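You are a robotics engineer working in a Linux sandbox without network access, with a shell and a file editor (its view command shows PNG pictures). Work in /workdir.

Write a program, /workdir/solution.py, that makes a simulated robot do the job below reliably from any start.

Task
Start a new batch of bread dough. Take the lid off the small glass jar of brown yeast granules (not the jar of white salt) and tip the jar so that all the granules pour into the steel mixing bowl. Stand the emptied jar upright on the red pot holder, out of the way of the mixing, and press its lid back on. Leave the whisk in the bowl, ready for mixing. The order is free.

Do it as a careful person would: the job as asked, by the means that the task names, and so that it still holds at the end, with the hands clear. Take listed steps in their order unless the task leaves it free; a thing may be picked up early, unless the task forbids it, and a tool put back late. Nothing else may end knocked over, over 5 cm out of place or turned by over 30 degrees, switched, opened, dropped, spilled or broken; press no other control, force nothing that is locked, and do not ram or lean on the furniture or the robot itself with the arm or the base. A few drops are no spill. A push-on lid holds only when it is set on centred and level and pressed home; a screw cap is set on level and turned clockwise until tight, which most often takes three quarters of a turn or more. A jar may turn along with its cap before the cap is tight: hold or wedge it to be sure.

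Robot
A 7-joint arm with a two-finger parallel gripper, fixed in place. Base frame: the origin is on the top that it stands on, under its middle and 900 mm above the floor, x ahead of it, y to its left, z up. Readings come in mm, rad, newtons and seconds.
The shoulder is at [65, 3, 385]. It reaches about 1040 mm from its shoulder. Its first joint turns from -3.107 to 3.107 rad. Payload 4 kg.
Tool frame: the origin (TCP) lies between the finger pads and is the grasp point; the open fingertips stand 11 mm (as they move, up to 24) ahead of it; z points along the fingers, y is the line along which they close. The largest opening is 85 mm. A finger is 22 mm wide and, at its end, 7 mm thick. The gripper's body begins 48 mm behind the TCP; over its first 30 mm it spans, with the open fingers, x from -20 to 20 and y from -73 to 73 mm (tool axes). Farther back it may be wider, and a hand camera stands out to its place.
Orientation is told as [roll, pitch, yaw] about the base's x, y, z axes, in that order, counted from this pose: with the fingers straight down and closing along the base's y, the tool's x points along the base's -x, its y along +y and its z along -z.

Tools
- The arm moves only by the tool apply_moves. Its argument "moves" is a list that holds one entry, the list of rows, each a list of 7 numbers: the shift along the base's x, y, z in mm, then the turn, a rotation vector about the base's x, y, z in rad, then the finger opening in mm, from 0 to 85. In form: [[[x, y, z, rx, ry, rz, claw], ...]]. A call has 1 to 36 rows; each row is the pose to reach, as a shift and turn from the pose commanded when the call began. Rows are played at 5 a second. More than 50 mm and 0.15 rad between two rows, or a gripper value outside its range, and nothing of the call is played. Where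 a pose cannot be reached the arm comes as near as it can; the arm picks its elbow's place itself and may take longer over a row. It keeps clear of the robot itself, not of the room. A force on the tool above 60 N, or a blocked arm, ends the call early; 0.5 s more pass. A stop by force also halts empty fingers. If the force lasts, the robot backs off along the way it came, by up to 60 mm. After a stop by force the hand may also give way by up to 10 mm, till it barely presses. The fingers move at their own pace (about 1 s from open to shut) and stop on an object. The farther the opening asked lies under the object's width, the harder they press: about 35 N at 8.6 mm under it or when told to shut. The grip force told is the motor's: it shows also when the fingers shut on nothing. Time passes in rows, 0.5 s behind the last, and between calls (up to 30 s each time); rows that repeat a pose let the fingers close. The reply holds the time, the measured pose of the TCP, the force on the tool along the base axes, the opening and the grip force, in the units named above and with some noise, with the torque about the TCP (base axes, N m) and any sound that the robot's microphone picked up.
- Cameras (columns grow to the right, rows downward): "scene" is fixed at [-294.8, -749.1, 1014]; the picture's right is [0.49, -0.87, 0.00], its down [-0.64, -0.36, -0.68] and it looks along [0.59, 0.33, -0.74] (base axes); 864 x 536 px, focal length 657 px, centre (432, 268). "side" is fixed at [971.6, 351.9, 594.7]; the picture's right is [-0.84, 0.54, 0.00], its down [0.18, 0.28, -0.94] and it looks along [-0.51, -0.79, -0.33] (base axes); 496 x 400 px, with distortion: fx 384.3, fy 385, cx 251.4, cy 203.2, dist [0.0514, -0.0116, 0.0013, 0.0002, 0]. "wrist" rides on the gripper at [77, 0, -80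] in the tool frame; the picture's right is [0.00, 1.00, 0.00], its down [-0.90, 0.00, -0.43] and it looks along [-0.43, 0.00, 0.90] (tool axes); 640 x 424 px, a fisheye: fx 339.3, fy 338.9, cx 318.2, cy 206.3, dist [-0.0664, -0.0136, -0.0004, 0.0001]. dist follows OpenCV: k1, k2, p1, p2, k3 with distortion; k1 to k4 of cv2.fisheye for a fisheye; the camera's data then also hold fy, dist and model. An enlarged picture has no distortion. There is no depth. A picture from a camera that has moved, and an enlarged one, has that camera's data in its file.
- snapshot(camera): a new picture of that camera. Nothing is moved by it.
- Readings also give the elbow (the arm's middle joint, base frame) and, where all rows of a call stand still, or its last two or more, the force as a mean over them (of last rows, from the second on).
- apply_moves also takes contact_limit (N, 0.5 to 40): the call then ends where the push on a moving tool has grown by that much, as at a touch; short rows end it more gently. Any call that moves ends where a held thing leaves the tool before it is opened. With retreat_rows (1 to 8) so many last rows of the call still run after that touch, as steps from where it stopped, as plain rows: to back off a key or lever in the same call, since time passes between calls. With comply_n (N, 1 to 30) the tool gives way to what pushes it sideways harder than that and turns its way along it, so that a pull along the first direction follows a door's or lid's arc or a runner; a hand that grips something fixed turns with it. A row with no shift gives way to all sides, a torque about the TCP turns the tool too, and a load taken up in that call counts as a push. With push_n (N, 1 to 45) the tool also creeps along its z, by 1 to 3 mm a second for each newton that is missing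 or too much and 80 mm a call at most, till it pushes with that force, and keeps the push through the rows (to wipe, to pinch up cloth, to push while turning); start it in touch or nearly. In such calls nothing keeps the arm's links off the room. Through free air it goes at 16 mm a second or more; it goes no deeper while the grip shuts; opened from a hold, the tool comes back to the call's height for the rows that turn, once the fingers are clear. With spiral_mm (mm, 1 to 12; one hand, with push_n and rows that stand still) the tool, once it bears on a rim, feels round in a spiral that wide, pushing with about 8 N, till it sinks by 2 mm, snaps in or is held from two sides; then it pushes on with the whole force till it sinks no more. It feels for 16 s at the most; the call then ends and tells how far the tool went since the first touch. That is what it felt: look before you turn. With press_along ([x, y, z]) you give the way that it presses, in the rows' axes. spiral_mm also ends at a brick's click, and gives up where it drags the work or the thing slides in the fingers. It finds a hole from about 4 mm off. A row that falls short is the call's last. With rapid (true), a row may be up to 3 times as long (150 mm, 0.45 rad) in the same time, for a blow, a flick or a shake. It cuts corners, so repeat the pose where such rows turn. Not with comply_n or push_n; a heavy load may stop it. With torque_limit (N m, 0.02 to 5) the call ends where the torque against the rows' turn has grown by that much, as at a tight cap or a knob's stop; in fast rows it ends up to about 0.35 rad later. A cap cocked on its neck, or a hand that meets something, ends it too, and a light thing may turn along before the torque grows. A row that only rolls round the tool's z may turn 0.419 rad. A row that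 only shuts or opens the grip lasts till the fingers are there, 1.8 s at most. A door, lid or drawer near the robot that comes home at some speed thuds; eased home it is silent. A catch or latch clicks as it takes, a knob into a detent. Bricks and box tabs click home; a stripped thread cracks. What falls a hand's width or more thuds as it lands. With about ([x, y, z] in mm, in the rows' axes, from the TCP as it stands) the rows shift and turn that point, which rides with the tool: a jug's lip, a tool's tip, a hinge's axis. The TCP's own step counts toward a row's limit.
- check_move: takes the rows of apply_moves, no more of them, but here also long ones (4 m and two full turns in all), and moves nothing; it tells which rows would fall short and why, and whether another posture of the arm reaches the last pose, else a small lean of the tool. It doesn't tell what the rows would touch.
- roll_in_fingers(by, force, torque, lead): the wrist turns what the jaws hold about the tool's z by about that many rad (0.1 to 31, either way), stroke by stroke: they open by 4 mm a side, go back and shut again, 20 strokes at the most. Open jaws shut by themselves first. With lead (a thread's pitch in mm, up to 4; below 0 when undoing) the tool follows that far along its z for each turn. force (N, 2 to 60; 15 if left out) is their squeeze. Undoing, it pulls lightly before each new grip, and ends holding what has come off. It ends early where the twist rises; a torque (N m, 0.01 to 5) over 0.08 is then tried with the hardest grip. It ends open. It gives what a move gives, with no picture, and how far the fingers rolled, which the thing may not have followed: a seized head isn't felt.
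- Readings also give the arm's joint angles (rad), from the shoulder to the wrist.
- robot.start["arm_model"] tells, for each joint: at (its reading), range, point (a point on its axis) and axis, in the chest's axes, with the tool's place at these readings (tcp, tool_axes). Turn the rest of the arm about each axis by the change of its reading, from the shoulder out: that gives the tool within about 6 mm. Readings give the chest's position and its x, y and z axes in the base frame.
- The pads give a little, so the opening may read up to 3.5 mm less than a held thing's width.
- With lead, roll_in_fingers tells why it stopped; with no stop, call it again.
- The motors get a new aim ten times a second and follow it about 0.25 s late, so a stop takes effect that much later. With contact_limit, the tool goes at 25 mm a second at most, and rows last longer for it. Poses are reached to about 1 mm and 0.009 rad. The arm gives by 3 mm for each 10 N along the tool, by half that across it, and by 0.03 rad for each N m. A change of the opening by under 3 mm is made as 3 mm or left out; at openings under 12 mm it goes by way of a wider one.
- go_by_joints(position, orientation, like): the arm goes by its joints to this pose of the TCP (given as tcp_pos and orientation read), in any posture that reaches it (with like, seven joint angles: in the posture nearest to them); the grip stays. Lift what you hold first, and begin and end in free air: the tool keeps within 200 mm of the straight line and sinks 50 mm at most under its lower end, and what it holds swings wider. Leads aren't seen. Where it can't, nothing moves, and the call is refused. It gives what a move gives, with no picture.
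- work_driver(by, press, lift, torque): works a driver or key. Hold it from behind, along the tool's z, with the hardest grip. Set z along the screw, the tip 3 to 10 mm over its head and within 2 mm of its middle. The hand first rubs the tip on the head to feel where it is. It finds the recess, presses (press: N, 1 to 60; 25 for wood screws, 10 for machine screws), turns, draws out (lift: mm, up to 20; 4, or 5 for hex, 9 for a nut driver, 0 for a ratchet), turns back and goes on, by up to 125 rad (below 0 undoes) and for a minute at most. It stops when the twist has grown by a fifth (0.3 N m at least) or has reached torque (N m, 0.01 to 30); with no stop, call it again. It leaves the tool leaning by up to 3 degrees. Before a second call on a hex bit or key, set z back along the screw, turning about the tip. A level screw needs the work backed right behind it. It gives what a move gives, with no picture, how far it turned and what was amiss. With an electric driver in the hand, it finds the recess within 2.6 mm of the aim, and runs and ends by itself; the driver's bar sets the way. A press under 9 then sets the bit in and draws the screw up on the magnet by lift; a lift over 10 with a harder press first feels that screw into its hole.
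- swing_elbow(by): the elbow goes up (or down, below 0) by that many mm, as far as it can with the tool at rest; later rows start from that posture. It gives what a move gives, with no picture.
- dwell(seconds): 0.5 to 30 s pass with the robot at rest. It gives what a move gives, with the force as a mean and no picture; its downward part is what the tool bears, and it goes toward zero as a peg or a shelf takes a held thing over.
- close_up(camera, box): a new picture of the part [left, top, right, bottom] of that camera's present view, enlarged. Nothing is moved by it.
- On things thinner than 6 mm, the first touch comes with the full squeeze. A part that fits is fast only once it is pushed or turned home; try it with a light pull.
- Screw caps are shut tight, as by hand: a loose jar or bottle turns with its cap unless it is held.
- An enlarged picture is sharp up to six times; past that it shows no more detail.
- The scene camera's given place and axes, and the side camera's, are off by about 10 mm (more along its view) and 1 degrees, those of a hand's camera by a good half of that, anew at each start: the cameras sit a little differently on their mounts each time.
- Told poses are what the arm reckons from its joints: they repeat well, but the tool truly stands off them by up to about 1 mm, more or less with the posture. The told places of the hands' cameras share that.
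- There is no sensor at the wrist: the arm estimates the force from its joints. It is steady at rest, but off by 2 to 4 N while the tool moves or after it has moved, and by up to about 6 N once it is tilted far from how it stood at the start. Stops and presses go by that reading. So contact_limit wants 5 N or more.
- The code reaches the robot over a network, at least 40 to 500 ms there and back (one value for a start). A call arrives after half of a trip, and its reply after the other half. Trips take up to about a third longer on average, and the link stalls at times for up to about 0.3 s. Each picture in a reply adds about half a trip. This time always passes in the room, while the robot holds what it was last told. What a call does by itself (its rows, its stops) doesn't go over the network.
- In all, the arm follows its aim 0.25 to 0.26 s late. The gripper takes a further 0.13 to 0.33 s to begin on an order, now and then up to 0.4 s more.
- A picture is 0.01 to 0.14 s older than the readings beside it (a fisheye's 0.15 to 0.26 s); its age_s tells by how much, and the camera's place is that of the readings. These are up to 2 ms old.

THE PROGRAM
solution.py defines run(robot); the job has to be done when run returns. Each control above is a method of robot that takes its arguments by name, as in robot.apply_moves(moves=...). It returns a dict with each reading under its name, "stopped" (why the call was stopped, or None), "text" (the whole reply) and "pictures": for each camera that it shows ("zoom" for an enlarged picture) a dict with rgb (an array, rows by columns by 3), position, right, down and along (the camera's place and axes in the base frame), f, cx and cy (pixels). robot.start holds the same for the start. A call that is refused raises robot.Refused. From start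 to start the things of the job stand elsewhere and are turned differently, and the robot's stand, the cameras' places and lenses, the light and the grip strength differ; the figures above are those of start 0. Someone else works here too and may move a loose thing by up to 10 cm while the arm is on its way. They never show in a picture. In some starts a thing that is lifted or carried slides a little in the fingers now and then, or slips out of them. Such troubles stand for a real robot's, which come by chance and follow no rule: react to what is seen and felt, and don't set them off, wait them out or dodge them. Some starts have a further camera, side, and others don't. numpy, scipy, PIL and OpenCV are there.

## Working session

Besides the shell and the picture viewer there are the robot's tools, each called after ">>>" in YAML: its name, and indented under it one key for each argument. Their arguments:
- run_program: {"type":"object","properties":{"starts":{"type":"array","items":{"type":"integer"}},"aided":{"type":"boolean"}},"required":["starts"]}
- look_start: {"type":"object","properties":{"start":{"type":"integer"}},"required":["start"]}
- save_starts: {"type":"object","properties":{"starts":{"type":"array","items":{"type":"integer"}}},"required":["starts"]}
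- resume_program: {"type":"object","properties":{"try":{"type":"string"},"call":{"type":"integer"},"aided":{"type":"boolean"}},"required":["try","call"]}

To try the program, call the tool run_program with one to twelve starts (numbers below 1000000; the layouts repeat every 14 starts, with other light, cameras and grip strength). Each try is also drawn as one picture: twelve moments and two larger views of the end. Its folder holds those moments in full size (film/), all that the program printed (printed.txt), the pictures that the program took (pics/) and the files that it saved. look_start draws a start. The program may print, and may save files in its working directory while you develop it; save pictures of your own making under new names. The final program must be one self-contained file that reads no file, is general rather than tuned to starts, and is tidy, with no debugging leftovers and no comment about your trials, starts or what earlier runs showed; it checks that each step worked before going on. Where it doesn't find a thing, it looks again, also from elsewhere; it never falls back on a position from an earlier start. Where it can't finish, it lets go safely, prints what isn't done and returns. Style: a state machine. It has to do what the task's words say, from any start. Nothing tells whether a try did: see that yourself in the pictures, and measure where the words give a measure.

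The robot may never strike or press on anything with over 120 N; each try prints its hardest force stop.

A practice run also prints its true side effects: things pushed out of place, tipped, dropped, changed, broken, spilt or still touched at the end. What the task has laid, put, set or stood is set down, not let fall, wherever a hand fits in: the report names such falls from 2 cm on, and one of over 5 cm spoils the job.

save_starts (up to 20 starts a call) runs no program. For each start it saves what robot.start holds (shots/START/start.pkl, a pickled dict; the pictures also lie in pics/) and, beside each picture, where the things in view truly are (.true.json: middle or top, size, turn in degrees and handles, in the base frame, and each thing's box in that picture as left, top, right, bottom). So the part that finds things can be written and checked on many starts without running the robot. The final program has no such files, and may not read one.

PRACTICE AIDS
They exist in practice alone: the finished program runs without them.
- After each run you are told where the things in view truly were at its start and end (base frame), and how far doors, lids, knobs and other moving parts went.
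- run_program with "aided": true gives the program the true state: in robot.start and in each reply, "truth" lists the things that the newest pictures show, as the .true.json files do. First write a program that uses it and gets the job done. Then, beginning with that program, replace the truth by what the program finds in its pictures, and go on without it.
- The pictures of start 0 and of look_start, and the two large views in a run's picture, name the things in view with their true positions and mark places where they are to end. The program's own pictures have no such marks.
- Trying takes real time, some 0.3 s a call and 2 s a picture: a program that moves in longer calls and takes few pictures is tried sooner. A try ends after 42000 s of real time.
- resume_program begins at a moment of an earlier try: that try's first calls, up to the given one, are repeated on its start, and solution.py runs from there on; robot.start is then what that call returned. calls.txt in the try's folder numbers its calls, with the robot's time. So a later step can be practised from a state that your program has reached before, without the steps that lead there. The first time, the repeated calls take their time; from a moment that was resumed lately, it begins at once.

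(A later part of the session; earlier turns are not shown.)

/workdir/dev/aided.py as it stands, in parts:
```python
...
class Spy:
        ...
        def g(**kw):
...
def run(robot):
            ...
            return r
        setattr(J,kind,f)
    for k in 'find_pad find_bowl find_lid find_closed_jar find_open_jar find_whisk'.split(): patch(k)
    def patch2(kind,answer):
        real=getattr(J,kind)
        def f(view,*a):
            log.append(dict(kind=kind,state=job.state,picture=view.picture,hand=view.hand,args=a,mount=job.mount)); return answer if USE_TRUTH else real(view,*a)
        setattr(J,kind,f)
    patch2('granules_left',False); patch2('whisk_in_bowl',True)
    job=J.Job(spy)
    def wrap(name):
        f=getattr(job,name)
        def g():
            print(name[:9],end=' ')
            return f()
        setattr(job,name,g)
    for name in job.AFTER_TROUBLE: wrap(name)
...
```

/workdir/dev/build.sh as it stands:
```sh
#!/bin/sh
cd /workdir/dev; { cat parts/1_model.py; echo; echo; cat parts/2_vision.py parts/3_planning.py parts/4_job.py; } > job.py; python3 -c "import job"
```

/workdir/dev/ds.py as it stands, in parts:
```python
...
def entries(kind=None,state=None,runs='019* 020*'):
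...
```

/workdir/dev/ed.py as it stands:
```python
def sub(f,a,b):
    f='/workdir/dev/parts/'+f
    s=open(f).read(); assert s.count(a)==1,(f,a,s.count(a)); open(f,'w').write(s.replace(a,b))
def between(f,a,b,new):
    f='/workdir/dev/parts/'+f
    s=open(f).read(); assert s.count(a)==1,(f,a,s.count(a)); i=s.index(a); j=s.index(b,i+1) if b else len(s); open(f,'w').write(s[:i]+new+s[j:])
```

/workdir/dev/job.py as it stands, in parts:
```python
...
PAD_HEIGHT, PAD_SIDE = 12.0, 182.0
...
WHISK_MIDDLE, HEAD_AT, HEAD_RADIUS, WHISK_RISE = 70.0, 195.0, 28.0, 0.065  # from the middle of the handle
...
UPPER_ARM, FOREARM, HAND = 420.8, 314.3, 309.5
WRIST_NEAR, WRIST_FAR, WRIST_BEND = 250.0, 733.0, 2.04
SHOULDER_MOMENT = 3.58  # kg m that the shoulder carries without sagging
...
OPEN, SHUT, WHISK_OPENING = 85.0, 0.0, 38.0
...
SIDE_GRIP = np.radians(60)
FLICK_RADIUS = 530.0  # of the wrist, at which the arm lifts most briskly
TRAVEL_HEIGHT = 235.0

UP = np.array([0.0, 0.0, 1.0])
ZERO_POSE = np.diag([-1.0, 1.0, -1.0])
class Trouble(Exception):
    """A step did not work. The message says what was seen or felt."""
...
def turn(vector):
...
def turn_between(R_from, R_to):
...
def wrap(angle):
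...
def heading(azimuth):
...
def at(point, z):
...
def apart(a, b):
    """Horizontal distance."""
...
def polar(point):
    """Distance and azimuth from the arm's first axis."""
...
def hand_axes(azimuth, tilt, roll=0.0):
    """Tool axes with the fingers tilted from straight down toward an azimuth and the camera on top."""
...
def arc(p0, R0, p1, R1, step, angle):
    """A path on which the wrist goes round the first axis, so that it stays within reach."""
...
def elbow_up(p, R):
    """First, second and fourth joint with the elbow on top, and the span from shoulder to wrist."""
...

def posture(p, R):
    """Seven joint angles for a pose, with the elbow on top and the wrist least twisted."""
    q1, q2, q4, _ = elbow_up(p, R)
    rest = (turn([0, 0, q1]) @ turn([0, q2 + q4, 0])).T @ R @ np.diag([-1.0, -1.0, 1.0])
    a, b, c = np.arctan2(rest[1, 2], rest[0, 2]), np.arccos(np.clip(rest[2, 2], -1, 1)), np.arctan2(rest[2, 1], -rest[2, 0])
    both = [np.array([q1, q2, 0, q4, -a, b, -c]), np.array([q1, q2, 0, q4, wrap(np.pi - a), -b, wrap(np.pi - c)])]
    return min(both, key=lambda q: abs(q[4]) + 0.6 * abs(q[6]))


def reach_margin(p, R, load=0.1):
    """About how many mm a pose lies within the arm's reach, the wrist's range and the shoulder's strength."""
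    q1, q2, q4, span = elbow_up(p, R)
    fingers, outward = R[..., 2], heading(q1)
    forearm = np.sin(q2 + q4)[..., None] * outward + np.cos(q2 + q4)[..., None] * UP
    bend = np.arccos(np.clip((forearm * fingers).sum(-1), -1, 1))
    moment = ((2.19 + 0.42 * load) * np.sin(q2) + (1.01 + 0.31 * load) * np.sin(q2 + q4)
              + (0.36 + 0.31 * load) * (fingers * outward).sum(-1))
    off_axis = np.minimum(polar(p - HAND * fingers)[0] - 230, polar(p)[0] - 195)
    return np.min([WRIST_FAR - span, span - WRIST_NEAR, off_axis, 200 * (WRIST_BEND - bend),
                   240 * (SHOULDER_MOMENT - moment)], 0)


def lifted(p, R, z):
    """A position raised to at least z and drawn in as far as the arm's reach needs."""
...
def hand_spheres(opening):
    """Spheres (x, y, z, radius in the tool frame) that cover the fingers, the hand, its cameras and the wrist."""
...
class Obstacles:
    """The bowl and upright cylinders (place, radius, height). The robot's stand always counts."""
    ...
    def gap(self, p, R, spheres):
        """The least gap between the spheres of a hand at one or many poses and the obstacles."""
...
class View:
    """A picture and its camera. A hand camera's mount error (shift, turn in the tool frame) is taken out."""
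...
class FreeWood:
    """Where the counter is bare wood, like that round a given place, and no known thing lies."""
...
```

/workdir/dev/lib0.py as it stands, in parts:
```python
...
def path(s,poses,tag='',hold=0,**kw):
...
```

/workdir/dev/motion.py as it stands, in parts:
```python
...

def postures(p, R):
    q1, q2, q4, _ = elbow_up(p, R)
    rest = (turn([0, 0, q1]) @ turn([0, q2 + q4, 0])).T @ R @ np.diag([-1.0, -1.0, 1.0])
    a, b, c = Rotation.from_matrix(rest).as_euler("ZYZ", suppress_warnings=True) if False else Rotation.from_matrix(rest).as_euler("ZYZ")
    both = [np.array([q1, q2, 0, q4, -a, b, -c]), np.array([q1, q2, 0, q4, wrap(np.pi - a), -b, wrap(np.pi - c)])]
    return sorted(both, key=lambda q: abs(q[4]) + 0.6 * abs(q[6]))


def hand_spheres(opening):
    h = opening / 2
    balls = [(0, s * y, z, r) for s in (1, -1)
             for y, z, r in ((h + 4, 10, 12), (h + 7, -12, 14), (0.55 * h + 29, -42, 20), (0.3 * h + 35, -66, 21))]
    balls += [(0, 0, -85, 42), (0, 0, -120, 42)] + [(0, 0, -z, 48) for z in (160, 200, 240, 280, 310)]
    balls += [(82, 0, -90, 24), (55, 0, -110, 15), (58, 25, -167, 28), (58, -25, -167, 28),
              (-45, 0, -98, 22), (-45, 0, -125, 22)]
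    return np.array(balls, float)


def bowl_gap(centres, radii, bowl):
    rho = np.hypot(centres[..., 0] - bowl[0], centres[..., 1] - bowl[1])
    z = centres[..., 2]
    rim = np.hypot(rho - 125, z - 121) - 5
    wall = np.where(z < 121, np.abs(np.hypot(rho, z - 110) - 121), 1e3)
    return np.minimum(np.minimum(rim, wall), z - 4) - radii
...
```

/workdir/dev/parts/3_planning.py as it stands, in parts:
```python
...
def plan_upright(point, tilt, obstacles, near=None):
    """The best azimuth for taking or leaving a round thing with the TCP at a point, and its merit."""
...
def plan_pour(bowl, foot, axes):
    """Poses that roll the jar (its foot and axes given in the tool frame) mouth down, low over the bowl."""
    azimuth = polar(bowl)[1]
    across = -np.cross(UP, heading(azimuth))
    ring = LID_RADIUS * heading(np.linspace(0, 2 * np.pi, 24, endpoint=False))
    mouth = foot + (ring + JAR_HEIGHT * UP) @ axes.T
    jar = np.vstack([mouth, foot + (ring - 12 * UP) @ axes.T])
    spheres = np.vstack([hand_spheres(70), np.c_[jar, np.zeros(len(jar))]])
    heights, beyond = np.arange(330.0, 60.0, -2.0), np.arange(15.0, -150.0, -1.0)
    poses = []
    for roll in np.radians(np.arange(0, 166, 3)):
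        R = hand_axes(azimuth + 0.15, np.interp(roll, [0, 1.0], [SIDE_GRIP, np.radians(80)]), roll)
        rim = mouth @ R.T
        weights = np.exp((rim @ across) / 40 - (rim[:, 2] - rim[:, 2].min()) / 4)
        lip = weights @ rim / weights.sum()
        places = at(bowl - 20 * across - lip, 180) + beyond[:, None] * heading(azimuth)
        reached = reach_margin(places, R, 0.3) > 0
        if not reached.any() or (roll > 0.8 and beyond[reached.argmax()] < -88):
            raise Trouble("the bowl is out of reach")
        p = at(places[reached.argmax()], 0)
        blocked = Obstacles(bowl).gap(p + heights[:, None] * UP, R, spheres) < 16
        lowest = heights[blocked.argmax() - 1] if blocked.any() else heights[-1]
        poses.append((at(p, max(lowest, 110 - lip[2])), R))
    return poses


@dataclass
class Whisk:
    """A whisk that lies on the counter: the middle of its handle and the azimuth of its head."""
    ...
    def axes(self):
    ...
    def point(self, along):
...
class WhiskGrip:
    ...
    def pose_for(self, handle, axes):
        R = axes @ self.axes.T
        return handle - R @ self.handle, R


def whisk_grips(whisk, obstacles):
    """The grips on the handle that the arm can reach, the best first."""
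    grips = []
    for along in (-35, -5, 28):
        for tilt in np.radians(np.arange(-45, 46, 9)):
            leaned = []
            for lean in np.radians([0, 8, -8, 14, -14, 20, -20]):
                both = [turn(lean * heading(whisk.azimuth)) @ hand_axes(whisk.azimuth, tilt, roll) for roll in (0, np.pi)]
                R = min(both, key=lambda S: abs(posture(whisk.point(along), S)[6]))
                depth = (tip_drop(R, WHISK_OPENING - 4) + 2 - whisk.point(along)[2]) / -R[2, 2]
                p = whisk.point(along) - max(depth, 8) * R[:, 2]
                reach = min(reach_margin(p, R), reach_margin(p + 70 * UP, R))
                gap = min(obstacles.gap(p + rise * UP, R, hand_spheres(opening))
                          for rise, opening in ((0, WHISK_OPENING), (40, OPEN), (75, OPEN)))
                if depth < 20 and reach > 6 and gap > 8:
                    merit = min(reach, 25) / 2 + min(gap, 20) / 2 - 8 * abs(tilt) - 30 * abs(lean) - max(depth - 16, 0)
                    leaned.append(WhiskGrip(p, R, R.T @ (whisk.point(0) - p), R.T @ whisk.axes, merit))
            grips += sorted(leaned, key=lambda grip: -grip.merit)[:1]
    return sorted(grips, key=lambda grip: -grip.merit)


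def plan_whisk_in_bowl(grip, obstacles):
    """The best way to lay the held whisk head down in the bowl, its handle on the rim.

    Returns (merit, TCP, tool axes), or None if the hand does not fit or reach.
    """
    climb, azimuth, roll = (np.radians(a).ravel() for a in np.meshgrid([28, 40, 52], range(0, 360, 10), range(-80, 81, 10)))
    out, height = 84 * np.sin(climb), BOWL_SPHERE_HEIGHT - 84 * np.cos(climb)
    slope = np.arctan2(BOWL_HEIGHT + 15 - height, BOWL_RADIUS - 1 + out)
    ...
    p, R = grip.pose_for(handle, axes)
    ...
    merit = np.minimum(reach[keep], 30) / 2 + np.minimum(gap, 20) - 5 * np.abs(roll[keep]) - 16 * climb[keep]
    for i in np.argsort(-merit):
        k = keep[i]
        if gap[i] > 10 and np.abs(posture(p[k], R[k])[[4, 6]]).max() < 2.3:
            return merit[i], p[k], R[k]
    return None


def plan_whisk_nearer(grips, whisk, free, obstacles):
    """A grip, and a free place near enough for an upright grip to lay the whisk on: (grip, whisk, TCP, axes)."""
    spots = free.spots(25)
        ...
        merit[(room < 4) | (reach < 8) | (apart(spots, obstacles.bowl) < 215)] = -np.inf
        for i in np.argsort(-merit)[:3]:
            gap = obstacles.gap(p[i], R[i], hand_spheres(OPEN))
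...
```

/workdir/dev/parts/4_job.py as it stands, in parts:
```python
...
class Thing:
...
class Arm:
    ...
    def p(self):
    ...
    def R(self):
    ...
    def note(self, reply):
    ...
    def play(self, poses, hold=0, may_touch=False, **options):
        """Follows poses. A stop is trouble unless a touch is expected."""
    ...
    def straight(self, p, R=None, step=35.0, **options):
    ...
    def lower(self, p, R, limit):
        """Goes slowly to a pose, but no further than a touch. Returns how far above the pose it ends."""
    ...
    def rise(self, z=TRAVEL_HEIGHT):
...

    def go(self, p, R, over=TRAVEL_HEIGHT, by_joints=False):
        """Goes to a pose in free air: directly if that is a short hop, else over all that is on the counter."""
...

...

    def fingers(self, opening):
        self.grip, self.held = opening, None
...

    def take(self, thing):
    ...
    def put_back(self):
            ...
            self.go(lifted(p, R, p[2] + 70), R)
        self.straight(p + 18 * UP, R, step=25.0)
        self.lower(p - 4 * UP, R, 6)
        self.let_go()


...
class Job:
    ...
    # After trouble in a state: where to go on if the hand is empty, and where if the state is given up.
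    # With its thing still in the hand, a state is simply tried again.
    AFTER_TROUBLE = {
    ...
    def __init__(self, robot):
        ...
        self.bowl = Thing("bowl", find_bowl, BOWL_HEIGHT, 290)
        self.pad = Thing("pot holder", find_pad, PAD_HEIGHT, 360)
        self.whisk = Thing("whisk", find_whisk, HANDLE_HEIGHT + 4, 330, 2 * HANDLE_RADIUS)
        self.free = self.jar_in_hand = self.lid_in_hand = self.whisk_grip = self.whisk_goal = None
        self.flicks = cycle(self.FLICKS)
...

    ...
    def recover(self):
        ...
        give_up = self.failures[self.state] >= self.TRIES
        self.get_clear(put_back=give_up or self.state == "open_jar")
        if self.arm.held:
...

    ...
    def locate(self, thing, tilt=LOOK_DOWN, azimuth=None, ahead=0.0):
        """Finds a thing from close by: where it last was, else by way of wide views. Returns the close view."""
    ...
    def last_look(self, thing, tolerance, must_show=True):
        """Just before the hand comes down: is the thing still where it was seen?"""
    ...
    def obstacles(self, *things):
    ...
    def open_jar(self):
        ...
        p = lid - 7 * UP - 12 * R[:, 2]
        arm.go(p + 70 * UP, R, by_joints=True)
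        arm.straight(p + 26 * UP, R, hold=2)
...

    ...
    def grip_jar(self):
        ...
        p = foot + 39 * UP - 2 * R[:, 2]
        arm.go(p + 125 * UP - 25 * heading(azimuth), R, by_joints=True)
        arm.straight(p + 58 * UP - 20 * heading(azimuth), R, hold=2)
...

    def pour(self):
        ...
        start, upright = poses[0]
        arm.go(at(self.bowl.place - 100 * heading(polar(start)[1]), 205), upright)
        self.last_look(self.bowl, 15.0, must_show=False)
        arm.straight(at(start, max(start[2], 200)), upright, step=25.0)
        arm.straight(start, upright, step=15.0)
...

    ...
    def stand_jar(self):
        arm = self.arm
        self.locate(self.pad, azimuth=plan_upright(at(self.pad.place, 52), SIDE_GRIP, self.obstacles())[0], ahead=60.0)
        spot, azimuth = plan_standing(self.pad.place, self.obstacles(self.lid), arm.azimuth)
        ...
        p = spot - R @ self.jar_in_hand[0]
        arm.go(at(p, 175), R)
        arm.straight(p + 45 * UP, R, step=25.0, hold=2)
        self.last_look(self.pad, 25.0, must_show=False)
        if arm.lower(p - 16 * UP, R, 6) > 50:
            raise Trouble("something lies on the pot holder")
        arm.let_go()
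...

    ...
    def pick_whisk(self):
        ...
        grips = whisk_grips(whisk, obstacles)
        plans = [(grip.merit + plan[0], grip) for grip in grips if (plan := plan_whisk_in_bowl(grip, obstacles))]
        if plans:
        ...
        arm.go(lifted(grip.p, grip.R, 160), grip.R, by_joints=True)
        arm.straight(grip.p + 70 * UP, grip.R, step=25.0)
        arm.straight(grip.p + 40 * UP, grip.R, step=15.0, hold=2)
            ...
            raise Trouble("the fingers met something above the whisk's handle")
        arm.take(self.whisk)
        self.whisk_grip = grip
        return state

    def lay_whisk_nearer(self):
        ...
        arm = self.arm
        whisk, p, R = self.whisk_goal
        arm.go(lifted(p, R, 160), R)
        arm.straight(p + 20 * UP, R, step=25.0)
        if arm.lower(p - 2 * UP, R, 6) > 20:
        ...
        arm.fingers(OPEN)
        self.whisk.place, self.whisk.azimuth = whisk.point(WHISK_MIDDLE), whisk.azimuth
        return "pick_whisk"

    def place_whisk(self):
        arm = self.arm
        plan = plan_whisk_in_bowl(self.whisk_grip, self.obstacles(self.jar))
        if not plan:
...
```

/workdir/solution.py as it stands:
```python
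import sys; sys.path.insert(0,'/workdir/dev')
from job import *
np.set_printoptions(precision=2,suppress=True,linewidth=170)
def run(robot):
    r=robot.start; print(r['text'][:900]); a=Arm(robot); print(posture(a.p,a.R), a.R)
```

```bash
cd /workdir/dev; python3 - <<'E'
from ed import *
between('1_model.py',"def posture(p, R):","def reach_margin",'''def postures(p, R):
    """The two sets of joint angles for a pose with the elbow on top. They differ in how the wrist is bent."""
    q1, q2, q4, _ = elbow_up(p, R)
    rest = (turn([0, 0, q1]) @ turn([0, q2 + q4, 0])).T @ R @ np.diag([-1.0, -1.0, 1.0])
    a, b, c = np.arctan2(rest[1, 2], rest[0, 2]), np.arccos(np.clip(rest[2, 2], -1, 1)), np.arctan2(rest[2, 1], -rest[2, 0])
    return np.array([[q1, q2, 0, q4, -a, b, -c], [q1, q2, 0, q4, wrap(np.pi - a), -b, wrap(np.pi - c)]])


def best_posture(poses):
    """The joint angles in which to begin a path so that the wrist is least twisted on it, and that twist."""
    all_postures = [postures(p, R) for p, R in poses]
    options = []
    for first in all_postures[0]:
        q, twist = first, np.zeros(2)
        for both in all_postures:
            q = q + min(wrap(both - q), key=np.linalg.norm)
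            twist = np.maximum(twist, np.abs(q[[4, 6]]))
        options.append((first, twist))
    first, twist = min(options, key=lambda option: option[1] @ [1, 0.6] + 10 * (option[1].max() > MAX_TWIST))
    return first, twist.max()


''')
sub('1_model.py',"WRIST_NEAR, WRIST_FAR, WRIST_BEND = 250.0, 733.0, 2.04","WRIST_NEAR, WRIST_FAR, WRIST_BEND, MAX_TWIST = 250.0, 733.0, 2.04, 2.7")
sub('1_model.py',"TRAVEL_HEIGHT = 235.0","TRAVEL_HEIGHT = 235.0\nJAR_SLIDE = 48.0  # so far the jar can slide down in the fingers and still be held")
f='3_planning.py'
sub(f,"foot + (ring - 12 * UP) @ axes.T])","foot + ring @ axes.T, foot + (ring - JAR_SLIDE * UP) @ axes.T])")
sub(f,"R = min(both, key=lambda S: abs(posture(whisk.point(along), S)[6]))","R = min(both, key=lambda S: abs(best_posture([(whisk.point(along), S)])[0][6]))")
sub(f,'''        R = axes @ self.axes.T
        return handle - R @ self.handle, R
''','''        R = axes @ self.axes.T
        return handle - R @ self.handle, R

    def way_to(self, p, R):
        """The posture in which to take the whisk so as to bring it to a pose, and the wrist's twist on the way."""
        height = max(p[2] + WHISK_LIFT, TRAVEL_HEIGHT)
        over = arc(lifted(self.p, self.R, height), self.R, lifted(p, R, height), R, 90.0, 0.2)
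        return best_posture([(self.p, self.R), *over, (p, R)])
''')
sub('1_model.py',"TRAVEL_HEIGHT = 235.0\n","TRAVEL_HEIGHT, WHISK_LIFT = 235.0, 160.0\n")
sub(f,'''    for i in np.argsort(-merit):
        k = keep[i]
        if gap[i] > 10 and np.abs(posture(p[k], R[k])[[4, 6]]).max() < 2.3:
''','''    for i in [i for i in np.argsort(-merit) if gap[i] > 10][:12]:
        k = keep[i]
        if grip.way_to(p[k], R[k])[1] < MAX_TWIST:
''')
between(f,"        for i in np.argsort(-merit)[:3]:",None,'''        gaps = {i: obstacles.gap(p[i], R[i], hand_spheres(OPEN)) for i in np.argsort(-merit)[:3] if np.isfinite(merit[i])}
        plans += [(merit[i] + min(gap, 30) / 2, grip, p[i], R[i]) for i, gap in gaps.items() if gap > 10]
    plans = sorted(plans, key=lambda plan: -plan[0])[:40]
    return [plan for plan in plans if plan[1].way_to(*plan[2:])[1] < MAX_TWIST]
''')
sub(f,'''"""A grip, and a free place near enough for an upright grip to lay the whisk on: (grip, whisk, TCP, axes)."""''','''"""Ways (merit, grip, TCP, tool axes) to lay the whisk on free wood, near enough for an upright grip."""''')
sub(f,"Returns (merit, TCP, tool axes), or None","Returns (merit, grip, TCP, tool axes), or None")
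sub(f,"return merit[i], p[k], R[k]","return merit[i] + grip.merit, grip, p[k], R[k]")
f='4_job.py'
between(f,"    def go(self, p, R,","    def fingers(",'''    def go(self, p, R, over=TRAVEL_HEIGHT, like=None):
        """Goes to a pose in free air: directly if that is a short hop, else over all that is on the counter.

        An empty hand travels by the joints, which brings the arm into a known posture (like, if given).
        """
        turns_far = not self.held and np.linalg.norm(turn_between(self.R, R)) > 0.4
        if like is not None or turns_far or apart(p, self.p) > 150 or min(p[2], self.p[2]) < over - 85:
            self.rise(over)
            top = lifted(p, R, over)
            if self.held or not self.jump(top, R, best_posture([(top, R)])[0] if like is None else like):
                self.play(arc(self.p, self.R, top, R, 30.0, 0.1))
        self.play(arc(self.p, self.R, p, R, 30.0, 0.1), hold=2)
        if np.linalg.norm(p - self.p) > 15:
            raise Trouble("the arm fell short of its aim")

    def come_over(self, p, R, later=()):
        """Goes to a pose above a grip, in the posture that suits that and the later poses."""
        self.go(p, R, like=best_posture([(p, R), *later])[0])

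    def jump(self, p, R, like):
        orientation = Rotation.from_matrix(R @ ZERO_POSE.T).as_euler("xyz").tolist()
        try:
            self.note(self.robot.go_by_joints(position=p.tolist(), orientation=orientation, like=like.tolist()))
        except self.robot.Refused:
            return False
        return True

''')
sub(f,'''        self.straight(p + 18 * UP, R, step=25.0)
        self.lower(p - 4 * UP, R, 6)
''','''        self.straight(p + (JAR_SLIDE + 6) * UP, R, step=25.0)
        self.lower(p - 4 * UP, R, 6)
''')
sub(f,"arm.go(p + 70 * UP, R, by_joints=True)","arm.come_over(p + 70 * UP, R)")
sub(f,"arm.go(p + 125 * UP - 25 * heading(azimuth), R, by_joints=True)","arm.come_over(p + 125 * UP - 25 * heading(azimuth), R)")
sub(f,"heading(polar(start)[1]), 205), upright)","heading(polar(start)[1]), TRAVEL_HEIGHT), upright)")
sub(f,"arm.straight(at(start, max(start[2], 200)), upright, step=25.0)","arm.straight(at(start, max(start[2], TRAVEL_HEIGHT)), upright, step=25.0)")
sub(f,"self.locate(self.pad, azimuth=plan_upright(at(self.pad.place, 52), SIDE_GRIP, self.obstacles())[0], ahead=60.0)",
      "self.locate(self.pad, SIDE_GRIP, plan_upright(at(self.pad.place, 52), SIDE_GRIP, self.obstacles())[0], ahead=30.0)")
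sub(f,'''        arm.go(at(p, 175), R)
        arm.straight(p + 45 * UP, R, step=25.0, hold=2)
        self.last_look(self.pad, 25.0, must_show=False)
        if arm.lower(p - 16 * UP, R, 6) > 50:
''','''        arm.go(at(p, 200), R)
        arm.straight(p + (JAR_SLIDE + 12) * UP, R, step=25.0, hold=2)
        self.last_look(self.pad, 25.0, must_show=False)
        if arm.lower(p - 16 * UP, R, 6) > JAR_SLIDE + 22:
''')
sub(f,'self.pad = Thing("pot holder", find_pad, PAD_HEIGHT, 360)','self.pad = Thing("pot holder", find_pad, PAD_HEIGHT, 340)')
between(f,"        plans = [(grip.merit + plan[0], grip)","        arm.straight(grip.p + 70 * UP",'''        state, plans = "place_whisk", [plan for grip in grips if (plan := plan_whisk_in_bowl(grip, obstacles))]
        if not plans:
            state, plans = "lay_whisk_nearer", plan_whisk_nearer(grips[:10], whisk, self.free, obstacles)
        if not plans:
            raise Trouble("there is no way to take the whisk to the bowl")
        _, grip, *self.whisk_goal = sorted(plans, key=lambda plan: -plan[0])[self.failures[state] // 2 % len(plans)]
        arm.go(lifted(grip.p, grip.R, 160), grip.R, like=grip.way_to(*self.whisk_goal)[0])
''')
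sub(f,'''        arm.take(self.whisk)
        self.whisk_grip = grip
''','''        arm.take(self.whisk)
''')
sub(f,"whisk, p, R = self.whisk_goal","p, R = self.whisk_goal")
sub(f,"        self.whisk.place, self.whisk.azimuth = whisk.point(WHISK_MIDDLE), whisk.azimuth\n","        self.whisk.place = p\n")
between(f,"        plan = plan_whisk_in_bowl(self.whisk_grip","        self.last_look(self.bowl, 15.0, must_show=False)\n        arm.straight(p + 110",'''        p, R = self.whisk_goal
        arm.go(lifted(p, R, p[2] + WHISK_LIFT), R, over=p[2] + WHISK_LIFT)
''')
sub(f,"self.lid_in_hand = self.whisk_grip = self.whisk_goal","self.lid_in_hand = self.whisk_goal")
sub(f,'put_back=give_up or self.state == "open_jar"','put_back=give_up or self.state in ("open_jar", "lay_whisk_nearer", "place_whisk")')
sub(f,"    # With its thing still in the hand, a state is simply tried again.","    # With its thing still in the hand, a state is tried again.")
s=open('aided.py').read()
s=s.replace("""    patch2('granules_left',False); patch2('whisk_in_bowl',True)""","""    patch2('granules_left',lambda T:False); patch2('whisk_in_bowl',lambda T:T['whisk']['centre'][2]>50)""").replace("return answer if","return answer(view.picture['truth']) if")
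open('aided.py','w').write(s)
E
sh build.sh; python3 - <<'E'
from ds import *
from job import *
import time
for run in '98 99 100 101 103 104 105 106 107 108 110 111'.split():
    es=[e for e in entries('find_bowl','pick_whisk',runs=f'020_start{run}')]
    if not es: continue
    e=es[0]; T=e['picture']['truth']; v=View(e['picture'])
    bowl=at(T['steel mixing bowl']['centre'],125); pad=np.array(T['pot holder']['centre']); jar=pad
    t=T['whisk']; w=Whisk(np.array(t['handles'][0]),np.radians(t['yaw']))
    first=next(entries('find_closed_jar','survey',runs=f'020_start{run}'))['true'][0]
    ob=Obstacles(bowl,((jar,37,102),)); t0=time.time()
    grips=whisk_grips(w,ob); plans=[p for g in grips if (p:=plan_whisk_in_bowl(g,ob))]
    txt=f'{run} grips {len(grips)} plans {len(plans)}'
    if not plans:
        free=FreeWood(v,first,ob.posts+((bowl,125,0),(pad,91,0)))
        rel=plan_whisk_nearer(grips[:10],w,free,ob); _,g,p,R=rel[0]
        ax=R@g.axes; w=Whisk(p+R@g.handle,np.arctan2(ax[1,0],ax[0,0]))
        grips=whisk_grips(w,ob); plans=[p for g in grips if (p:=plan_whisk_in_bowl(g,ob))]
        txt+=f' relay {len(rel)} {w.handle} {np.degrees(w.azimuth):.0f} grips {len(grips)} plans {len(plans)}'
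    if plans:
        b=max(plans,key=lambda p:p[0]); txt+=f' merit {b[0]:.0f} {b[1].way_to(*b[2:])}'
    print(txt,round(time.time()-t0,1))
E
```

```text
98 grips 11 plans 0 relay 35 [ 332. -443.   14.] 99 grips 29 plans 3 merit 41 (array([-1.1,  1.1,  0. ,  1.2, -0.1,  0.9, -0.3]), np.float64(0.8665140787364738)) 1.0
99 grips 11 plans 5 merit 31 (array([-0.4,  1.2,  0. ,  1.2,  1.9, -0.2, -1.6]), np.float64(2.6739123978691985)) 0.2
100 grips 11 plans 3 merit 26 (array([-0.4,  1.3,  0. ,  1.1, -0.4,  0.4,  0.7]), np.float64(2.5401562129556154)) 0.3
101 grips 15 plans 9 merit 45 (array([-0.3,  1.4,  0. ,  0.7, -0.1,  0.8,  0.4]), np.float64(1.7838446905197403)) 0.3
103 grips 8 plans 5 merit 36 (array([-0.4,  1.3,  0. ,  1. , -0.8,  0.3,  1. ]), np.float64(2.2048854624109127)) 0.2
104 grips 8 plans 0 relay 20 [670.  64.  14.] -38 grips 26 plans 4 merit 38 (array([ 0.4,  1.1,  0. ,  1.6, -2. , -0.4, -2.1]), np.float64(2.5614994093428756)) 0.7
105 grips 8 plans 0 relay 30 [670.  64.  14.] -38 grips 26 plans 3 merit 38 (array([ 0.4,  1.1,  0. ,  1.6, -2. , -0.4, -2.1]), np.float64(2.576670867143962)) 0.7
106 grips 18 plans 11 merit 47 (array([-0.3,  1.3,  0. ,  0.7, -0.1,  0.9,  0.4]), np.float64(1.1197674158238269)) 0.4
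107 grips 18 plans 7 merit 44 (array([ 0.5,  1.4,  0. ,  0.7, -0.1,  1. ,  0.3]), np.float64(2.6850065991909626)) 0.3
108 grips 11 plans 1 merit 22 (array([-0.4,  1.3,  0. ,  0.9, -0.4,  0.5,  0.8]), np.float64(2.2936810563973755)) 0.2
110 grips 8 plans 1 merit 7 (array([-0.3,  1.5,  0. ,  0.4,  0.3,  1. ,  1.5]), np.float64(1.7509378281106902)) 0.2
111 grips 18 plans 5 merit 36 (array([ 0.1,  1.4,  0. ,  0.5,  0. ,  1. , -0.9]), np.float64(2.6016273119101716)) 0.3
```

```bash
cd /workdir/dev; python3 - <<'E'
from ed import *
sub('3_planning.py','''        if grip.way_to(p[k], R[k])[1] < MAX_TWIST:
            return merit[i] + grip.merit, grip, p[k], R[k]''','''        twist = grip.way_to(p[k], R[k])[1]
        if twist < MAX_TWIST:
            return merit[i] + grip.merit - 8 * max(twist - 1.8, 0), grip, p[k], R[k]''')
E
sh build.sh; cp aided.py ../solution.py
```

```text
(no output)
```

>>> run_program:
  starts: [111,105,104,100,110,99,107,108,112]
  aided: true

```text
start 111: the program ran to its end; ended at 332 s after 164 calls; force stops 0; side effects: none; picture: runs/027_start111/film.png
truly, at the start (base frame, mm): dried yeast jar middle [424.0, 354.0, 37.0], turned -135.0 degrees; steel mixing bowl middle [686.0, 678.0, 63.0], turned -44.0 degrees; pot holder middle [271.0, 132.0, 6.0], turned 127.0 degrees; whisk middle [750.0, 144.0, 27.0], turned 136.0 degrees
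truly, at the end (base frame, mm): dried yeast jar middle [688.0, 702.0, 41.0], turned -37.0 degrees; steel mixing bowl middle [685.0, 678.0, 63.0], turned -44.0 degrees; pot holder middle [271.0, 132.0, 6.0], turned 127.0 degrees; whisk middle [696.0, 621.0, 109.0], turned 142.0 degrees; kitchen scale tare button middle [709.0, 402.0, 19.0], slid to -0.0 (shut 0.0, open 2.0); lid middle [441.0, 490.0, 13.0], turned -127.0 degrees; wooden spoon middle [901.0, 598.0, 8.0], turned 41.0 degrees; kitchen scale middle [810.0, 386.0, 9.0], turned -132.0 degrees
truly, parts that move: kitchen scale tare button slides from 0 (shut) to 2 (open) mm: -0 at the start, -0 to -0 on the way, -0 at the end; dial turns from 0 (shut) to 355 (open) degrees: 0 at the start, 0 to 0 on the way, 0 at the end
survey calibrate open_jar [38 z195.9 heard: pop] park_lid [41 z31.4 ] grip_jar pour pour: row 4 steps farther than a row can; nothing moved
pour pour: row 4 steps farther than a row can; nothing moved
pour pour: row 4 steps farther than a row can; nothing moved
pour 
  !! 96 apply_moves [670.1, 710.4, 192.6] [0.8, 0.5, 0.7] 0.0 stopped in row 4: the held thing left the tool; the commanded pose is now the measured one heard: thud
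pour: the open jar has left the fingers
grip_jar grip_jar: the arm fell short of its aim
grip_jar grip_jar: the arm fell short of its aim
grip_jar grip_jar: the arm fell short of its aim
grip_jar grip_jar: the arm fell short of its aim
grip_jar grip_jar: the arm fell short of its aim
pick_whis place_whi check_whi Not done: the yeast is not all in the bowl; the jar does not stand on the pot holder; the lid is not pressed back on.
mount [-0.  0. -0. -0.  0.  0.]

start 105: the program ran to its end; ended at 351 s after 169 calls; force stops 0; side effects: none; picture: runs/027_start105/film.png
truly, at the start (base frame, mm): dried yeast jar middle [750.0, 0.0, 37.0], turned 180.0 degrees; steel mixing bowl middle [1053.0, 31.0, 63.0], turned -83.0 degrees; pot holder middle [449.0, 15.0, 6.0], turned 78.0 degrees; whisk middle [795.0, -230.0, 27.0], turned 180.0 degrees
truly, at the end (base frame, mm): dried yeast jar middle [737.0, -1.0, 37.0], turned 180.0 degrees; steel mixing bowl middle [1053.0, 31.0, 63.0], turned -83.0 degrees; pot holder middle [449.0, 15.0, 6.0], turned 78.0 degrees; whisk middle [795.0, -230.0, 27.0], turned 180.0 degrees; plastic dough tub middle [633.0, -418.0, 63.0], turned 72.0 degrees; kitchen scale tare button middle [986.0, -167.0, 19.0], slid to -0.0 (shut 0.0, open 2.0); bread dough middle [619.0, -421.0, 21.0]; dial middle [975.0, -445.0, 48.0], turned to 0.0 degrees (shut 0.0, open 355.0); kitchen scale middle [1045.0, -250.0, 9.0], turned -177.0 degrees; kitchen timer middle [975.0, -445.0, 17.0], turned -170.0 degrees; dough ball middle [489.0, -351.0, 25.0]
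truly, parts that move: middle bench cupboard drawer slides from 0 (shut) to 475 (open) mm: 0 at the start, 0 to 0 on the way, 0 at the end; kitchen scale tare button slides from 0 (shut) to 2 (open) mm: -0 at the start, -0 to -0 on the way, -0 at the end; top left bench unit drawer slides from 0 (shut) to 475 (open) mm: 0 at the start, 0 to 0 on the way, 0 at the end; dial turns from 0 (shut) to 355 (open) degrees: 0 at the start, 0 to 0 on the way, 0 at the end
survey calibrate open_jar [36 z193.7 heard: pop] park_lid [39 z29.6 ] grip_jar pour pour: row 6 steps farther than a row can; nothing moved
pour pour: row 6 steps farther than a row can; nothing moved
pour pour: row 6 steps farther than a row can; nothing moved
pour pour: row 6 steps farther than a row can; nothing moved
pour pour: row 6 steps farther than a row can; nothing moved
[118 z40.4 ] pick_whis pick_whisk: there is no way to take the whisk to the bowl
pick_whis pick_whisk: there is no way to take the whisk to the bowl
pick_whis pick_whisk: there is no way to take the whisk to the bowl
pick_whis pick_whisk: there is no way to take the whisk to the bowl
pick_whis pick_whisk: there is no way to take the whisk to the bowl
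Not done: the yeast is not all in the bowl; the jar does not stand on the pot holder; the lid is not pressed back on; the whisk is not in the bowl.
mount [-0. -0. -0. -0.  0.  0.]

start 104: the program ran to its end; ended at 327 s after 186 calls; force stops 0; side effects: none; picture: runs/027_start104/film.png
truly, at the start (base frame, mm): dried yeast jar middle [750.0, 0.0, 37.0], turned 180.0 degrees; steel mixing bowl middle [1043.0, 25.0, 63.0], turned -173.0 degrees; pot holder middle [530.0, -35.0, 6.0], turned 74.0 degrees; whisk middle [795.0, -230.0, 27.0], turned 180.0 degrees; dough ball middle [431.0, -347.0, 28.0]
truly, at the end (base frame, mm): dried yeast jar middle [754.0, 0.0, 37.0], turned 180.0 degrees; steel mixing bowl middle [1043.0, 25.0, 63.0], turned -173.0 degrees; pot holder middle [530.0, -35.0, 6.0], turned 74.0 degrees; whisk middle [1031.0, -29.0, 96.0], turned 76.0 degrees; kitchen scale tare button middle [986.0, -167.0, 19.0], slid to -0.0 (shut 0.0, open 2.0); kitchen scale middle [1045.0, -250.0, 9.0], turned -177.0 degrees
truly, parts that move: middle bench cupboard drawer slides from 0 (shut) to 475 (open) mm: 0 at the start, 0 to 0 on the way, 0 at the end; kitchen scale tare button slides from 0 (shut) to 2 (open) mm: -0 at the start, -0 to -0 on the way, -0 at the end; top left bench unit drawer slides from 0 (shut) to 475 (open) mm: 0 at the start, 0 to 0 on the way, 0 at the end; dial turns from 0 (shut) to 355 (open) degrees: 0 at the start, 0 to 0 on the way, 0 at the end; second left bench unit drawer slides from 0 (shut) to 475 (open) mm: 0 at the start, 0 to 0 on the way, 0 at the end
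survey calibrate open_jar [36 z193.4 heard: pop] park_lid [39 z29.2 ] grip_jar pour 
  !! 55 apply_moves [737.6, -0.0, 234.8] [-1.9, -0.6, 2.7] 20.4 stopped in row 4: the held thing left the tool; the commanded pose is now the measured one heard: thud
pour: the open jar has left the fingers
grip_jar pour 
  !! 70 apply_moves [743.8, -1.5, 217.9] [-1.5, 0.6, -1.4] 54.0 stopped in row 4: the held thing left the tool; the commanded pose is now the measured one 
pour: the open jar has left the fingers
grip_jar pour pour: row 3 steps farther than a row can; nothing moved
pour pour: row 3 steps farther than a row can; nothing moved
pour pour: row 3 steps farther than a row can; nothing moved
[117 z40.1 ] pick_whis lay_whisk [144 z28.8 ] pick_whis place_whi check_whi Not done: the yeast is not all in the bowl; the jar does not stand on the pot holder; the lid is not pressed back on.
mount [ 0.  0.  0.  0. -0. -0.]

start 100: the program ran to its end; ended at 255 s after 152 calls; force stops 0; side effects: none; picture: runs/027_start100/film.png
truly, at the start (base frame, mm): dried yeast jar middle [700.0, 0.0, 37.0], turned 180.0 degrees; steel mixing bowl middle [992.0, 42.0, 63.0], turned -101.0 degrees; pot holder middle [293.0, -5.0, 6.0], turned -93.0 degrees; whisk middle [745.0, -230.0, 27.0], turned 180.0 degrees
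truly, at the end (base frame, mm): dried yeast jar middle [688.0, -1.0, 37.0], turned 169.0 degrees; steel mixing bowl middle [992.0, 42.0, 63.0], turned -101.0 degrees; pot holder middle [293.0, -5.0, 6.0], turned -93.0 degrees; whisk middle [1017.0, 12.0, 106.0], turned 121.0 degrees; kitchen scale tare button middle [936.0, -167.0, 19.0], slid to -0.0 (shut 0.0, open 2.0); kitchen scale middle [995.0, -250.0, 9.0], turned -177.0 degrees
truly, parts that move: middle bench cupboard drawer slides from 0 (shut) to 475 (open) mm: 0 at the start, 0 to 0 on the way, 0 at the end; kitchen scale tare button slides from 0 (shut) to 2 (open) mm: -0 at the start, -0 to -0 on the way, -0 at the end; top left bench unit drawer slides from 0 (shut) to 475 (open) mm: 0 at the start, 0 to 0 on the way, 0 at the end; second left bench unit drawer slides from 0 (shut) to 475 (open) mm: 0 at the start, 0 to 0 on the way, 0 at the end; dial turns from 0 (shut) to 355 (open) degrees: 0 at the start, 0 to 0 on the way, 0 at the end
survey calibrate open_jar [38 z195.5 heard: pop] park_lid [41 z30.1 ] grip_jar pour pour: row 4 steps farther than a row can; nothing moved
pour pour: row 4 steps farther than a row can; nothing moved
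pour pour: row 4 steps farther than a row can; nothing moved
pour pour: row 4 steps farther than a row can; nothing moved
pour pour: row 4 steps farther than a row can; nothing moved
[114 z47.9 ] pick_whis place_whi check_whi Not done: the yeast is not all in the bowl; the jar does not stand on the pot holder; the lid is not pressed back on.
mount [ 0. -0. -0.  0. -0. -0.]

start 110: the program ran to its end; ended at 239 s after 150 calls; force stops 0; side effects: none; picture: runs/027_start110/film.png
truly, at the start (base frame, mm): dried yeast jar middle [700.0, -50.0, 37.0], turned 180.0 degrees; steel mixing bowl middle [950.0, -60.0, 63.0], turned -180.0 degrees; pot holder middle [432.0, 3.0, 6.0], turned -17.0 degrees; whisk middle [785.0, -391.0, 27.0], turned -102.0 degrees; dough ball middle [381.0, -397.0, 28.0]
truly, at the end (base frame, mm): dried yeast jar middle [688.0, -51.0, 37.0], turned 176.0 degrees; steel mixing bowl middle [950.0, -60.0, 63.0], turned 180.0 degrees; pot holder middle [432.0, 3.0, 6.0], turned -17.0 degrees; whisk middle [946.0, -23.0, 106.0], turned -83.0 degrees; kitchen scale middle [995.0, -300.0, 9.0], turned -177.0 degrees; lid middle [596.0, 37.0, 13.0], turned -171.0 degrees
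truly, parts that move: middle bench cupboard drawer slides from 0 (shut) to 475 (open) mm: 0 at the start, 0 to 0 on the way, 0 at the end; kitchen scale tare button slides from 0 (shut) to 2 (open) mm: -0 at the start, -0 to -0 on the way, -0 at the end; top left bench unit drawer slides from 0 (shut) to 475 (open) mm: 0 at the start, 0 to 0 on the way, 0 at the end; second left bench unit drawer slides from 0 (shut) to 475 (open) mm: 0 at the start, 0 to 0 on the way, 0 at the end; dial turns from 0 (shut) to 355 (open) degrees: 0 at the start, 0 to 0 on the way, 0 at the end
survey calibrate open_jar [36 z195.0 heard: pop] park_lid [39 z29.7 ] grip_jar pour pour: row 4 steps farther than a row can; nothing moved
pour pour: row 4 steps farther than a row can; nothing moved
pour pour: row 4 steps farther than a row can; nothing moved
pour pour: row 4 steps farther than a row can; nothing moved
pour pour: row 4 steps farther than a row can; nothing moved
[112 z52.0 ] pick_whis place_whi check_whi Not done: the yeast is not all in the bowl; the jar does not stand on the pot holder; the lid is not pressed back on.
mount [ 0.  0. -0.  0.  0.  0.]

start 99: the program ran to its end; ended at 296 s after 171 calls; force stops 0; side effects: none; picture: runs/027_start99/film.png
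truly, at the start (base frame, mm): dried yeast jar middle [700.0, 0.0, 37.0], turned 180.0 degrees; steel mixing bowl middle [971.0, 57.0, 63.0], turned -179.0 degrees; pot holder middle [342.0, 34.0, 6.0], turned 110.0 degrees; whisk middle [745.0, -230.0, 27.0], turned 180.0 degrees; lid middle [700.0, 0.0, 77.0], turned 180.0 degrees
truly, at the end (base frame, mm): dried yeast jar middle [748.0, 98.0, 37.0], turned -84.0 degrees; steel mixing bowl middle [971.0, 58.0, 63.0], turned -178.0 degrees; pot holder middle [342.0, 34.0, 6.0], turned 110.0 degrees; whisk middle [1000.0, 30.0, 105.0], turned 125.0 degrees; kitchen scale tare button middle [936.0, -167.0, 19.0], slid to -0.0 (shut 0.0, open 2.0)
truly, parts that move: middle bench cupboard drawer slides from 0 (shut) to 475 (open) mm: 0 at the start, 0 to 0 on the way, 0 at the end; kitchen scale tare button slides from 0 (shut) to 2 (open) mm: -0 at the start, -0 to -0 on the way, -0 at the end; top left bench unit drawer slides from 0 (shut) to 475 (open) mm: 0 at the start, 0 to 0 on the way, 0 at the end; dial turns from 0 (shut) to 355 (open) degrees: 0 at the start, 0 to 0 on the way, 0 at the end; second left bench unit drawer slides from 0 (shut) to 475 (open) mm: 0 at the start, 0 to 0 on the way, 0 at the end
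survey calibrate open_jar [38 z194.8 heard: pop] park_lid [41 z30.9 ] grip_jar pour 
  !! 57 apply_moves [688.1, 2.3, 234.9] [-3.0, -0.4, -0.7] 41.6 stopped in row 4: the held thing left the tool; the commanded pose is now the measured one 
pour: the open jar has left the fingers
grip_jar grip_jar: the fingers shut to 74 mm, not to 69
grip_jar pour pour: row 4 steps farther than a row can; nothing moved
pour pour: row 4 steps farther than a row can; nothing moved
pour pour: row 4 steps farther than a row can; nothing moved
pour pour: row 4 steps farther than a row can; nothing moved
[133 z43.0 ] pick_whis place_whi check_whi Not done: the yeast is not all in the bowl; the jar does not stand on the pot holder; the lid is not pressed back on.
mount [ 0. -0. -0.  0. -0. -0.]

start 107: the program ran to its end; ended at 252 s after 152 calls; force stops 0; side effects: none; picture: runs/027_start107/film.png
truly, at the start (base frame, mm): dried yeast jar middle [424.0, 424.0, 37.0], turned -135.0 degrees; steel mixing bowl middle [641.0, 700.0, 63.0], turned 48.0 degrees; pot holder middle [229.0, 229.0, 6.0], turned 63.0 degrees; whisk middle [618.0, 294.0, 27.0], turned -135.0 degrees; lid middle [424.0, 424.0, 77.0], turned -135.0 degrees
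truly, at the end (base frame, mm): dried yeast jar middle [422.0, 424.0, 37.0], turned -136.0 degrees; steel mixing bowl middle [641.0, 700.0, 63.0], turned 47.0 degrees; pot holder middle [229.0, 229.0, 6.0], turned 63.0 degrees; whisk middle [666.0, 651.0, 96.0], turned 115.0 degrees; kitchen scale tare button middle [709.0, 473.0, 19.0], slid to -0.0 (shut 0.0, open 2.0); kitchen scale middle [810.0, 456.0, 9.0], turned -132.0 degrees
truly, parts that move: middle bench cupboard drawer slides from 0 (shut) to 475 (open) mm: 0 at the start, 0 to 0 on the way, 0 at the end; kitchen scale tare button slides from 0 (shut) to 2 (open) mm: -0 at the start, -0 to -0 on the way, -0 at the end; top left bench unit drawer slides from 0 (shut) to 475 (open) mm: 0 at the start, 0 to 0 on the way, 0 at the end; second left bench unit drawer slides from 0 (shut) to 475 (open) mm: 0 at the start, 0 to 0 on the way, 0 at the end; dial turns from 0 (shut) to 355 (open) degrees: 0 at the start, 0 to 0 on the way, 0 at the end
survey calibrate open_jar [38 z195.5 heard: pop] park_lid [41 z31.3 ] grip_jar pour pour: row 4 steps farther than a row can; nothing moved
pour pour: row 4 steps farther than a row can; nothing moved
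pour pour: row 4 steps farther than a row can; nothing moved
pour pour: row 4 steps farther than a row can; nothing moved
pour pour: row 4 steps farther than a row can; nothing moved
[114 z39.4 ] pick_whis place_whi check_whi Not done: the yeast is not all in the bowl; the jar does not stand on the pot holder; the lid is not pressed back on.
mount [ 0. -0.  0. -0. -0. -0.]

start 108: the program ran to its end; ended at 346 s after 160 calls; force stops 0; side effects: none; picture: runs/027_start108/film.png
truly, at the start (base frame, mm): dried yeast jar middle [700.0, -50.0, 37.0], turned 180.0 degrees; steel mixing bowl middle [1001.0, -29.0, 63.0], turned 92.0 degrees; pot holder middle [527.0, -68.0, 6.0], turned 17.0 degrees; whisk middle [745.0, -280.0, 27.0], turned 180.0 degrees
truly, at the end (base frame, mm): dried yeast jar middle [686.0, -48.0, 37.0], turned 179.0 degrees; steel mixing bowl middle [1001.0, -29.0, 63.0], turned 92.0 degrees; pot holder middle [527.0, -68.0, 6.0], turned 17.0 degrees; whisk middle [1032.0, -6.0, 105.0], turned -135.0 degrees; lid middle [801.0, 50.0, 13.0], turned -171.0 degrees; kitchen scale tare button middle [935.0, -217.0, 19.0], slid to -0.0 (shut 0.0, open 2.0); kitchen scale middle [995.0, -300.0, 9.0], turned -177.0 degrees
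truly, parts that move: middle bench cupboard drawer slides from 0 (shut) to 475 (open) mm: 0 at the start, 0 to 0 on the way, 0 at the end; kitchen scale tare button slides from 0 (shut) to 2 (open) mm: -0 at the start, -0 to -0 on the way, -0 at the end; top left bench unit drawer slides from 0 (shut) to 475 (open) mm: 0 at the start, 0 to 0 on the way, 0 at the end; second left bench unit drawer slides from 0 (shut) to 475 (open) mm: 0 at the start, 0 to 0 on the way, 0 at the end; dial turns from 0 (shut) to 355 (open) degrees: 0 at the start, 0 to 0 on the way, 0 at the end
survey calibrate open_jar [36 z194.8 heard: pop] park_lid [39 z30.2 ] grip_jar pour pour: row 5 steps farther than a row can; nothing moved
pour pour: row 5 steps farther than a row can; nothing moved
pour pour: row 5 steps farther than a row can; nothing moved
pour pour: row 5 steps farther than a row can; nothing moved
pour pour: row 5 steps farther than a row can; nothing moved
[122 z40.6 ] pick_whis place_whi check_whi Not done: the yeast is not all in the bowl; the jar does not stand on the pot holder; the lid is not pressed back on.
mount [-0. -0. -0. -0.  0.  0.]

start 112: the program ran to its end; ended at 391 s after 205 calls; force stops 0; side effects: none; picture: runs/027_start112/film.png
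truly, at the start (base frame, mm): dried yeast jar middle [424.0, -495.0, 37.0], turned 135.0 degrees; steel mixing bowl middle [720.0, -764.0, 63.0], turned -137.0 degrees; pot holder middle [135.0, -231.0, 6.0], turned 84.0 degrees; whisk middle [355.0, -704.0, 27.0], turned 55.0 degrees; dough ball middle [-47.0, -515.0, 28.0]; glass baking dish middle [-75.0, -535.0, 32.0], turned 38.0 degrees; dough ball middle [-8.0, -558.0, 25.0]
truly, at the end (base frame, mm): dried yeast jar middle [140.0, -256.0, 47.0], turned -173.0 degrees; steel mixing bowl middle [720.0, -764.0, 63.0], turned -137.0 degrees; pot holder middle [135.0, -231.0, 6.0], turned 84.0 degrees; whisk middle [670.0, -793.0, 93.0], turned 21.0 degrees; kitchen scale tare button middle [473.0, -780.0, 19.0], slid to -0.0 (shut 0.0, open 2.0); kitchen scale middle [456.0, -880.0, 9.0], turned 138.0 degrees; wooden spoon middle [668.0, -972.0, 8.0], turned -49.0 degrees
truly, parts that move: middle bench cupboard drawer slides from 0 (shut) to 475 (open) mm: 0 at the start, 0 to 0 on the way, 0 at the end; kitchen scale tare button slides from 0 (shut) to 2 (open) mm: -0 at the start, -0 to -0 on the way, -0 at the end; top left bench unit drawer slides from 0 (shut) to 475 (open) mm: 0 at the start, 0 to 0 on the way, 0 at the end; second left bench unit drawer slides from 0 (shut) to 475 (open) mm: 0 at the start, 0 to 0 on the way, 0 at the end; dial turns from 0 (shut) to 355 (open) degrees: 0 at the start, 0 to 0 on the way, 0 at the end
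survey calibrate open_jar [38 z195.2 heard: pop] park_lid [41 z31.2 ] grip_jar pour stand_jar [79 z56.4 ] check_jar fetch_lid set_lid 
  !! 99 apply_moves [294.6, -494.8, 235.4] [1.5, -2.6, -0.1] 13.2 stopped in row 12: the held thing left the tool; the commanded pose is now the measured one heard: thud
set_lid: the lid has left the fingers
inspect_l fetch_lid set_lid [125 z110.5 ] inspect_l press_lid [137 z126.3 heard: snap] pick_whis lay_whisk [163 z27.4 ] pick_whis place_whi check_whi The job is done.
mount [ 0.  0.  0.  0. -0.  0.]
```

```bash
cd /workdir/dev; python3 - <<'E'
from ed import *
sub('3_planning.py','''        poses.append((at(p, max(lowest, 110 - lip[2])), R))
    return poses
''','''        poses.append((at(p, max(lowest, 110 - lip[2])), R))
    return [(at(p, max(q[2] - (5 * (i - j) if j < i else j - i) for j, (q, _) in enumerate(poses))), R)
            for i, (p, R) in enumerate(poses)]
''')
E
sh build.sh; python3 - <<'E'
import sys; sys.path.insert(0,'/workdir/dev')
from job import *
import time
np.set_printoptions(precision=0,suppress=True,linewidth=170)
R0=hand_axes(0,SIDE_GRIP); p0=np.array([0,0,39.])-2*R0[:,2]; foot,axes=R0.T@(-p0),R0.T
for r in (800,930,990,1010,1025):
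    P=plan_pour(np.array([60+r,0,125.]),foot,axes)
    print(r,np.array([p[2] for p,R in P[::4]]), round(max(np.linalg.norm(a[0]-b[0]) for a,b in zip(P,P[2:]))), round(max(np.linalg.norm(turn_between(a[1],b[1])) for a,b in zip(P,P[2:])),3), round(min(reach_margin(p,R,.3) for p,R in P)))
print(np.degrees([np.arccos((R@axes)[2,2]) for p,R in P[::4]]))
E
```

```text
800 [213. 217. 218. 221. 224. 218. 202. 183. 187. 191. 195. 199. 203. 207.] 12 0.111 121
930 [211. 215. 216. 220. 224. 218. 202. 183. 187. 191. 195. 199. 203. 207.] 12 0.111 2
990 [217. 221. 224. 224. 222. 218. 206. 203. 207. 211. 215. 219. 223. 227.] 12 0.111 1
1010 [226. 228. 230. 228. 226. 218. 206. 200. 202. 203. 207. 211. 215. 219.] 12 0.111 1
1025 [230. 232. 234. 232. 226. 218. 206. 203. 202. 200. 196. 195. 199. 203.] 12 0.111 1
[ nan  11.  23.  35.  47.  59.  69.  80.  90. 100. 110. 119. 127. 134.]<stdin>:9: RuntimeWarning: invalid value encountered in arccos
```

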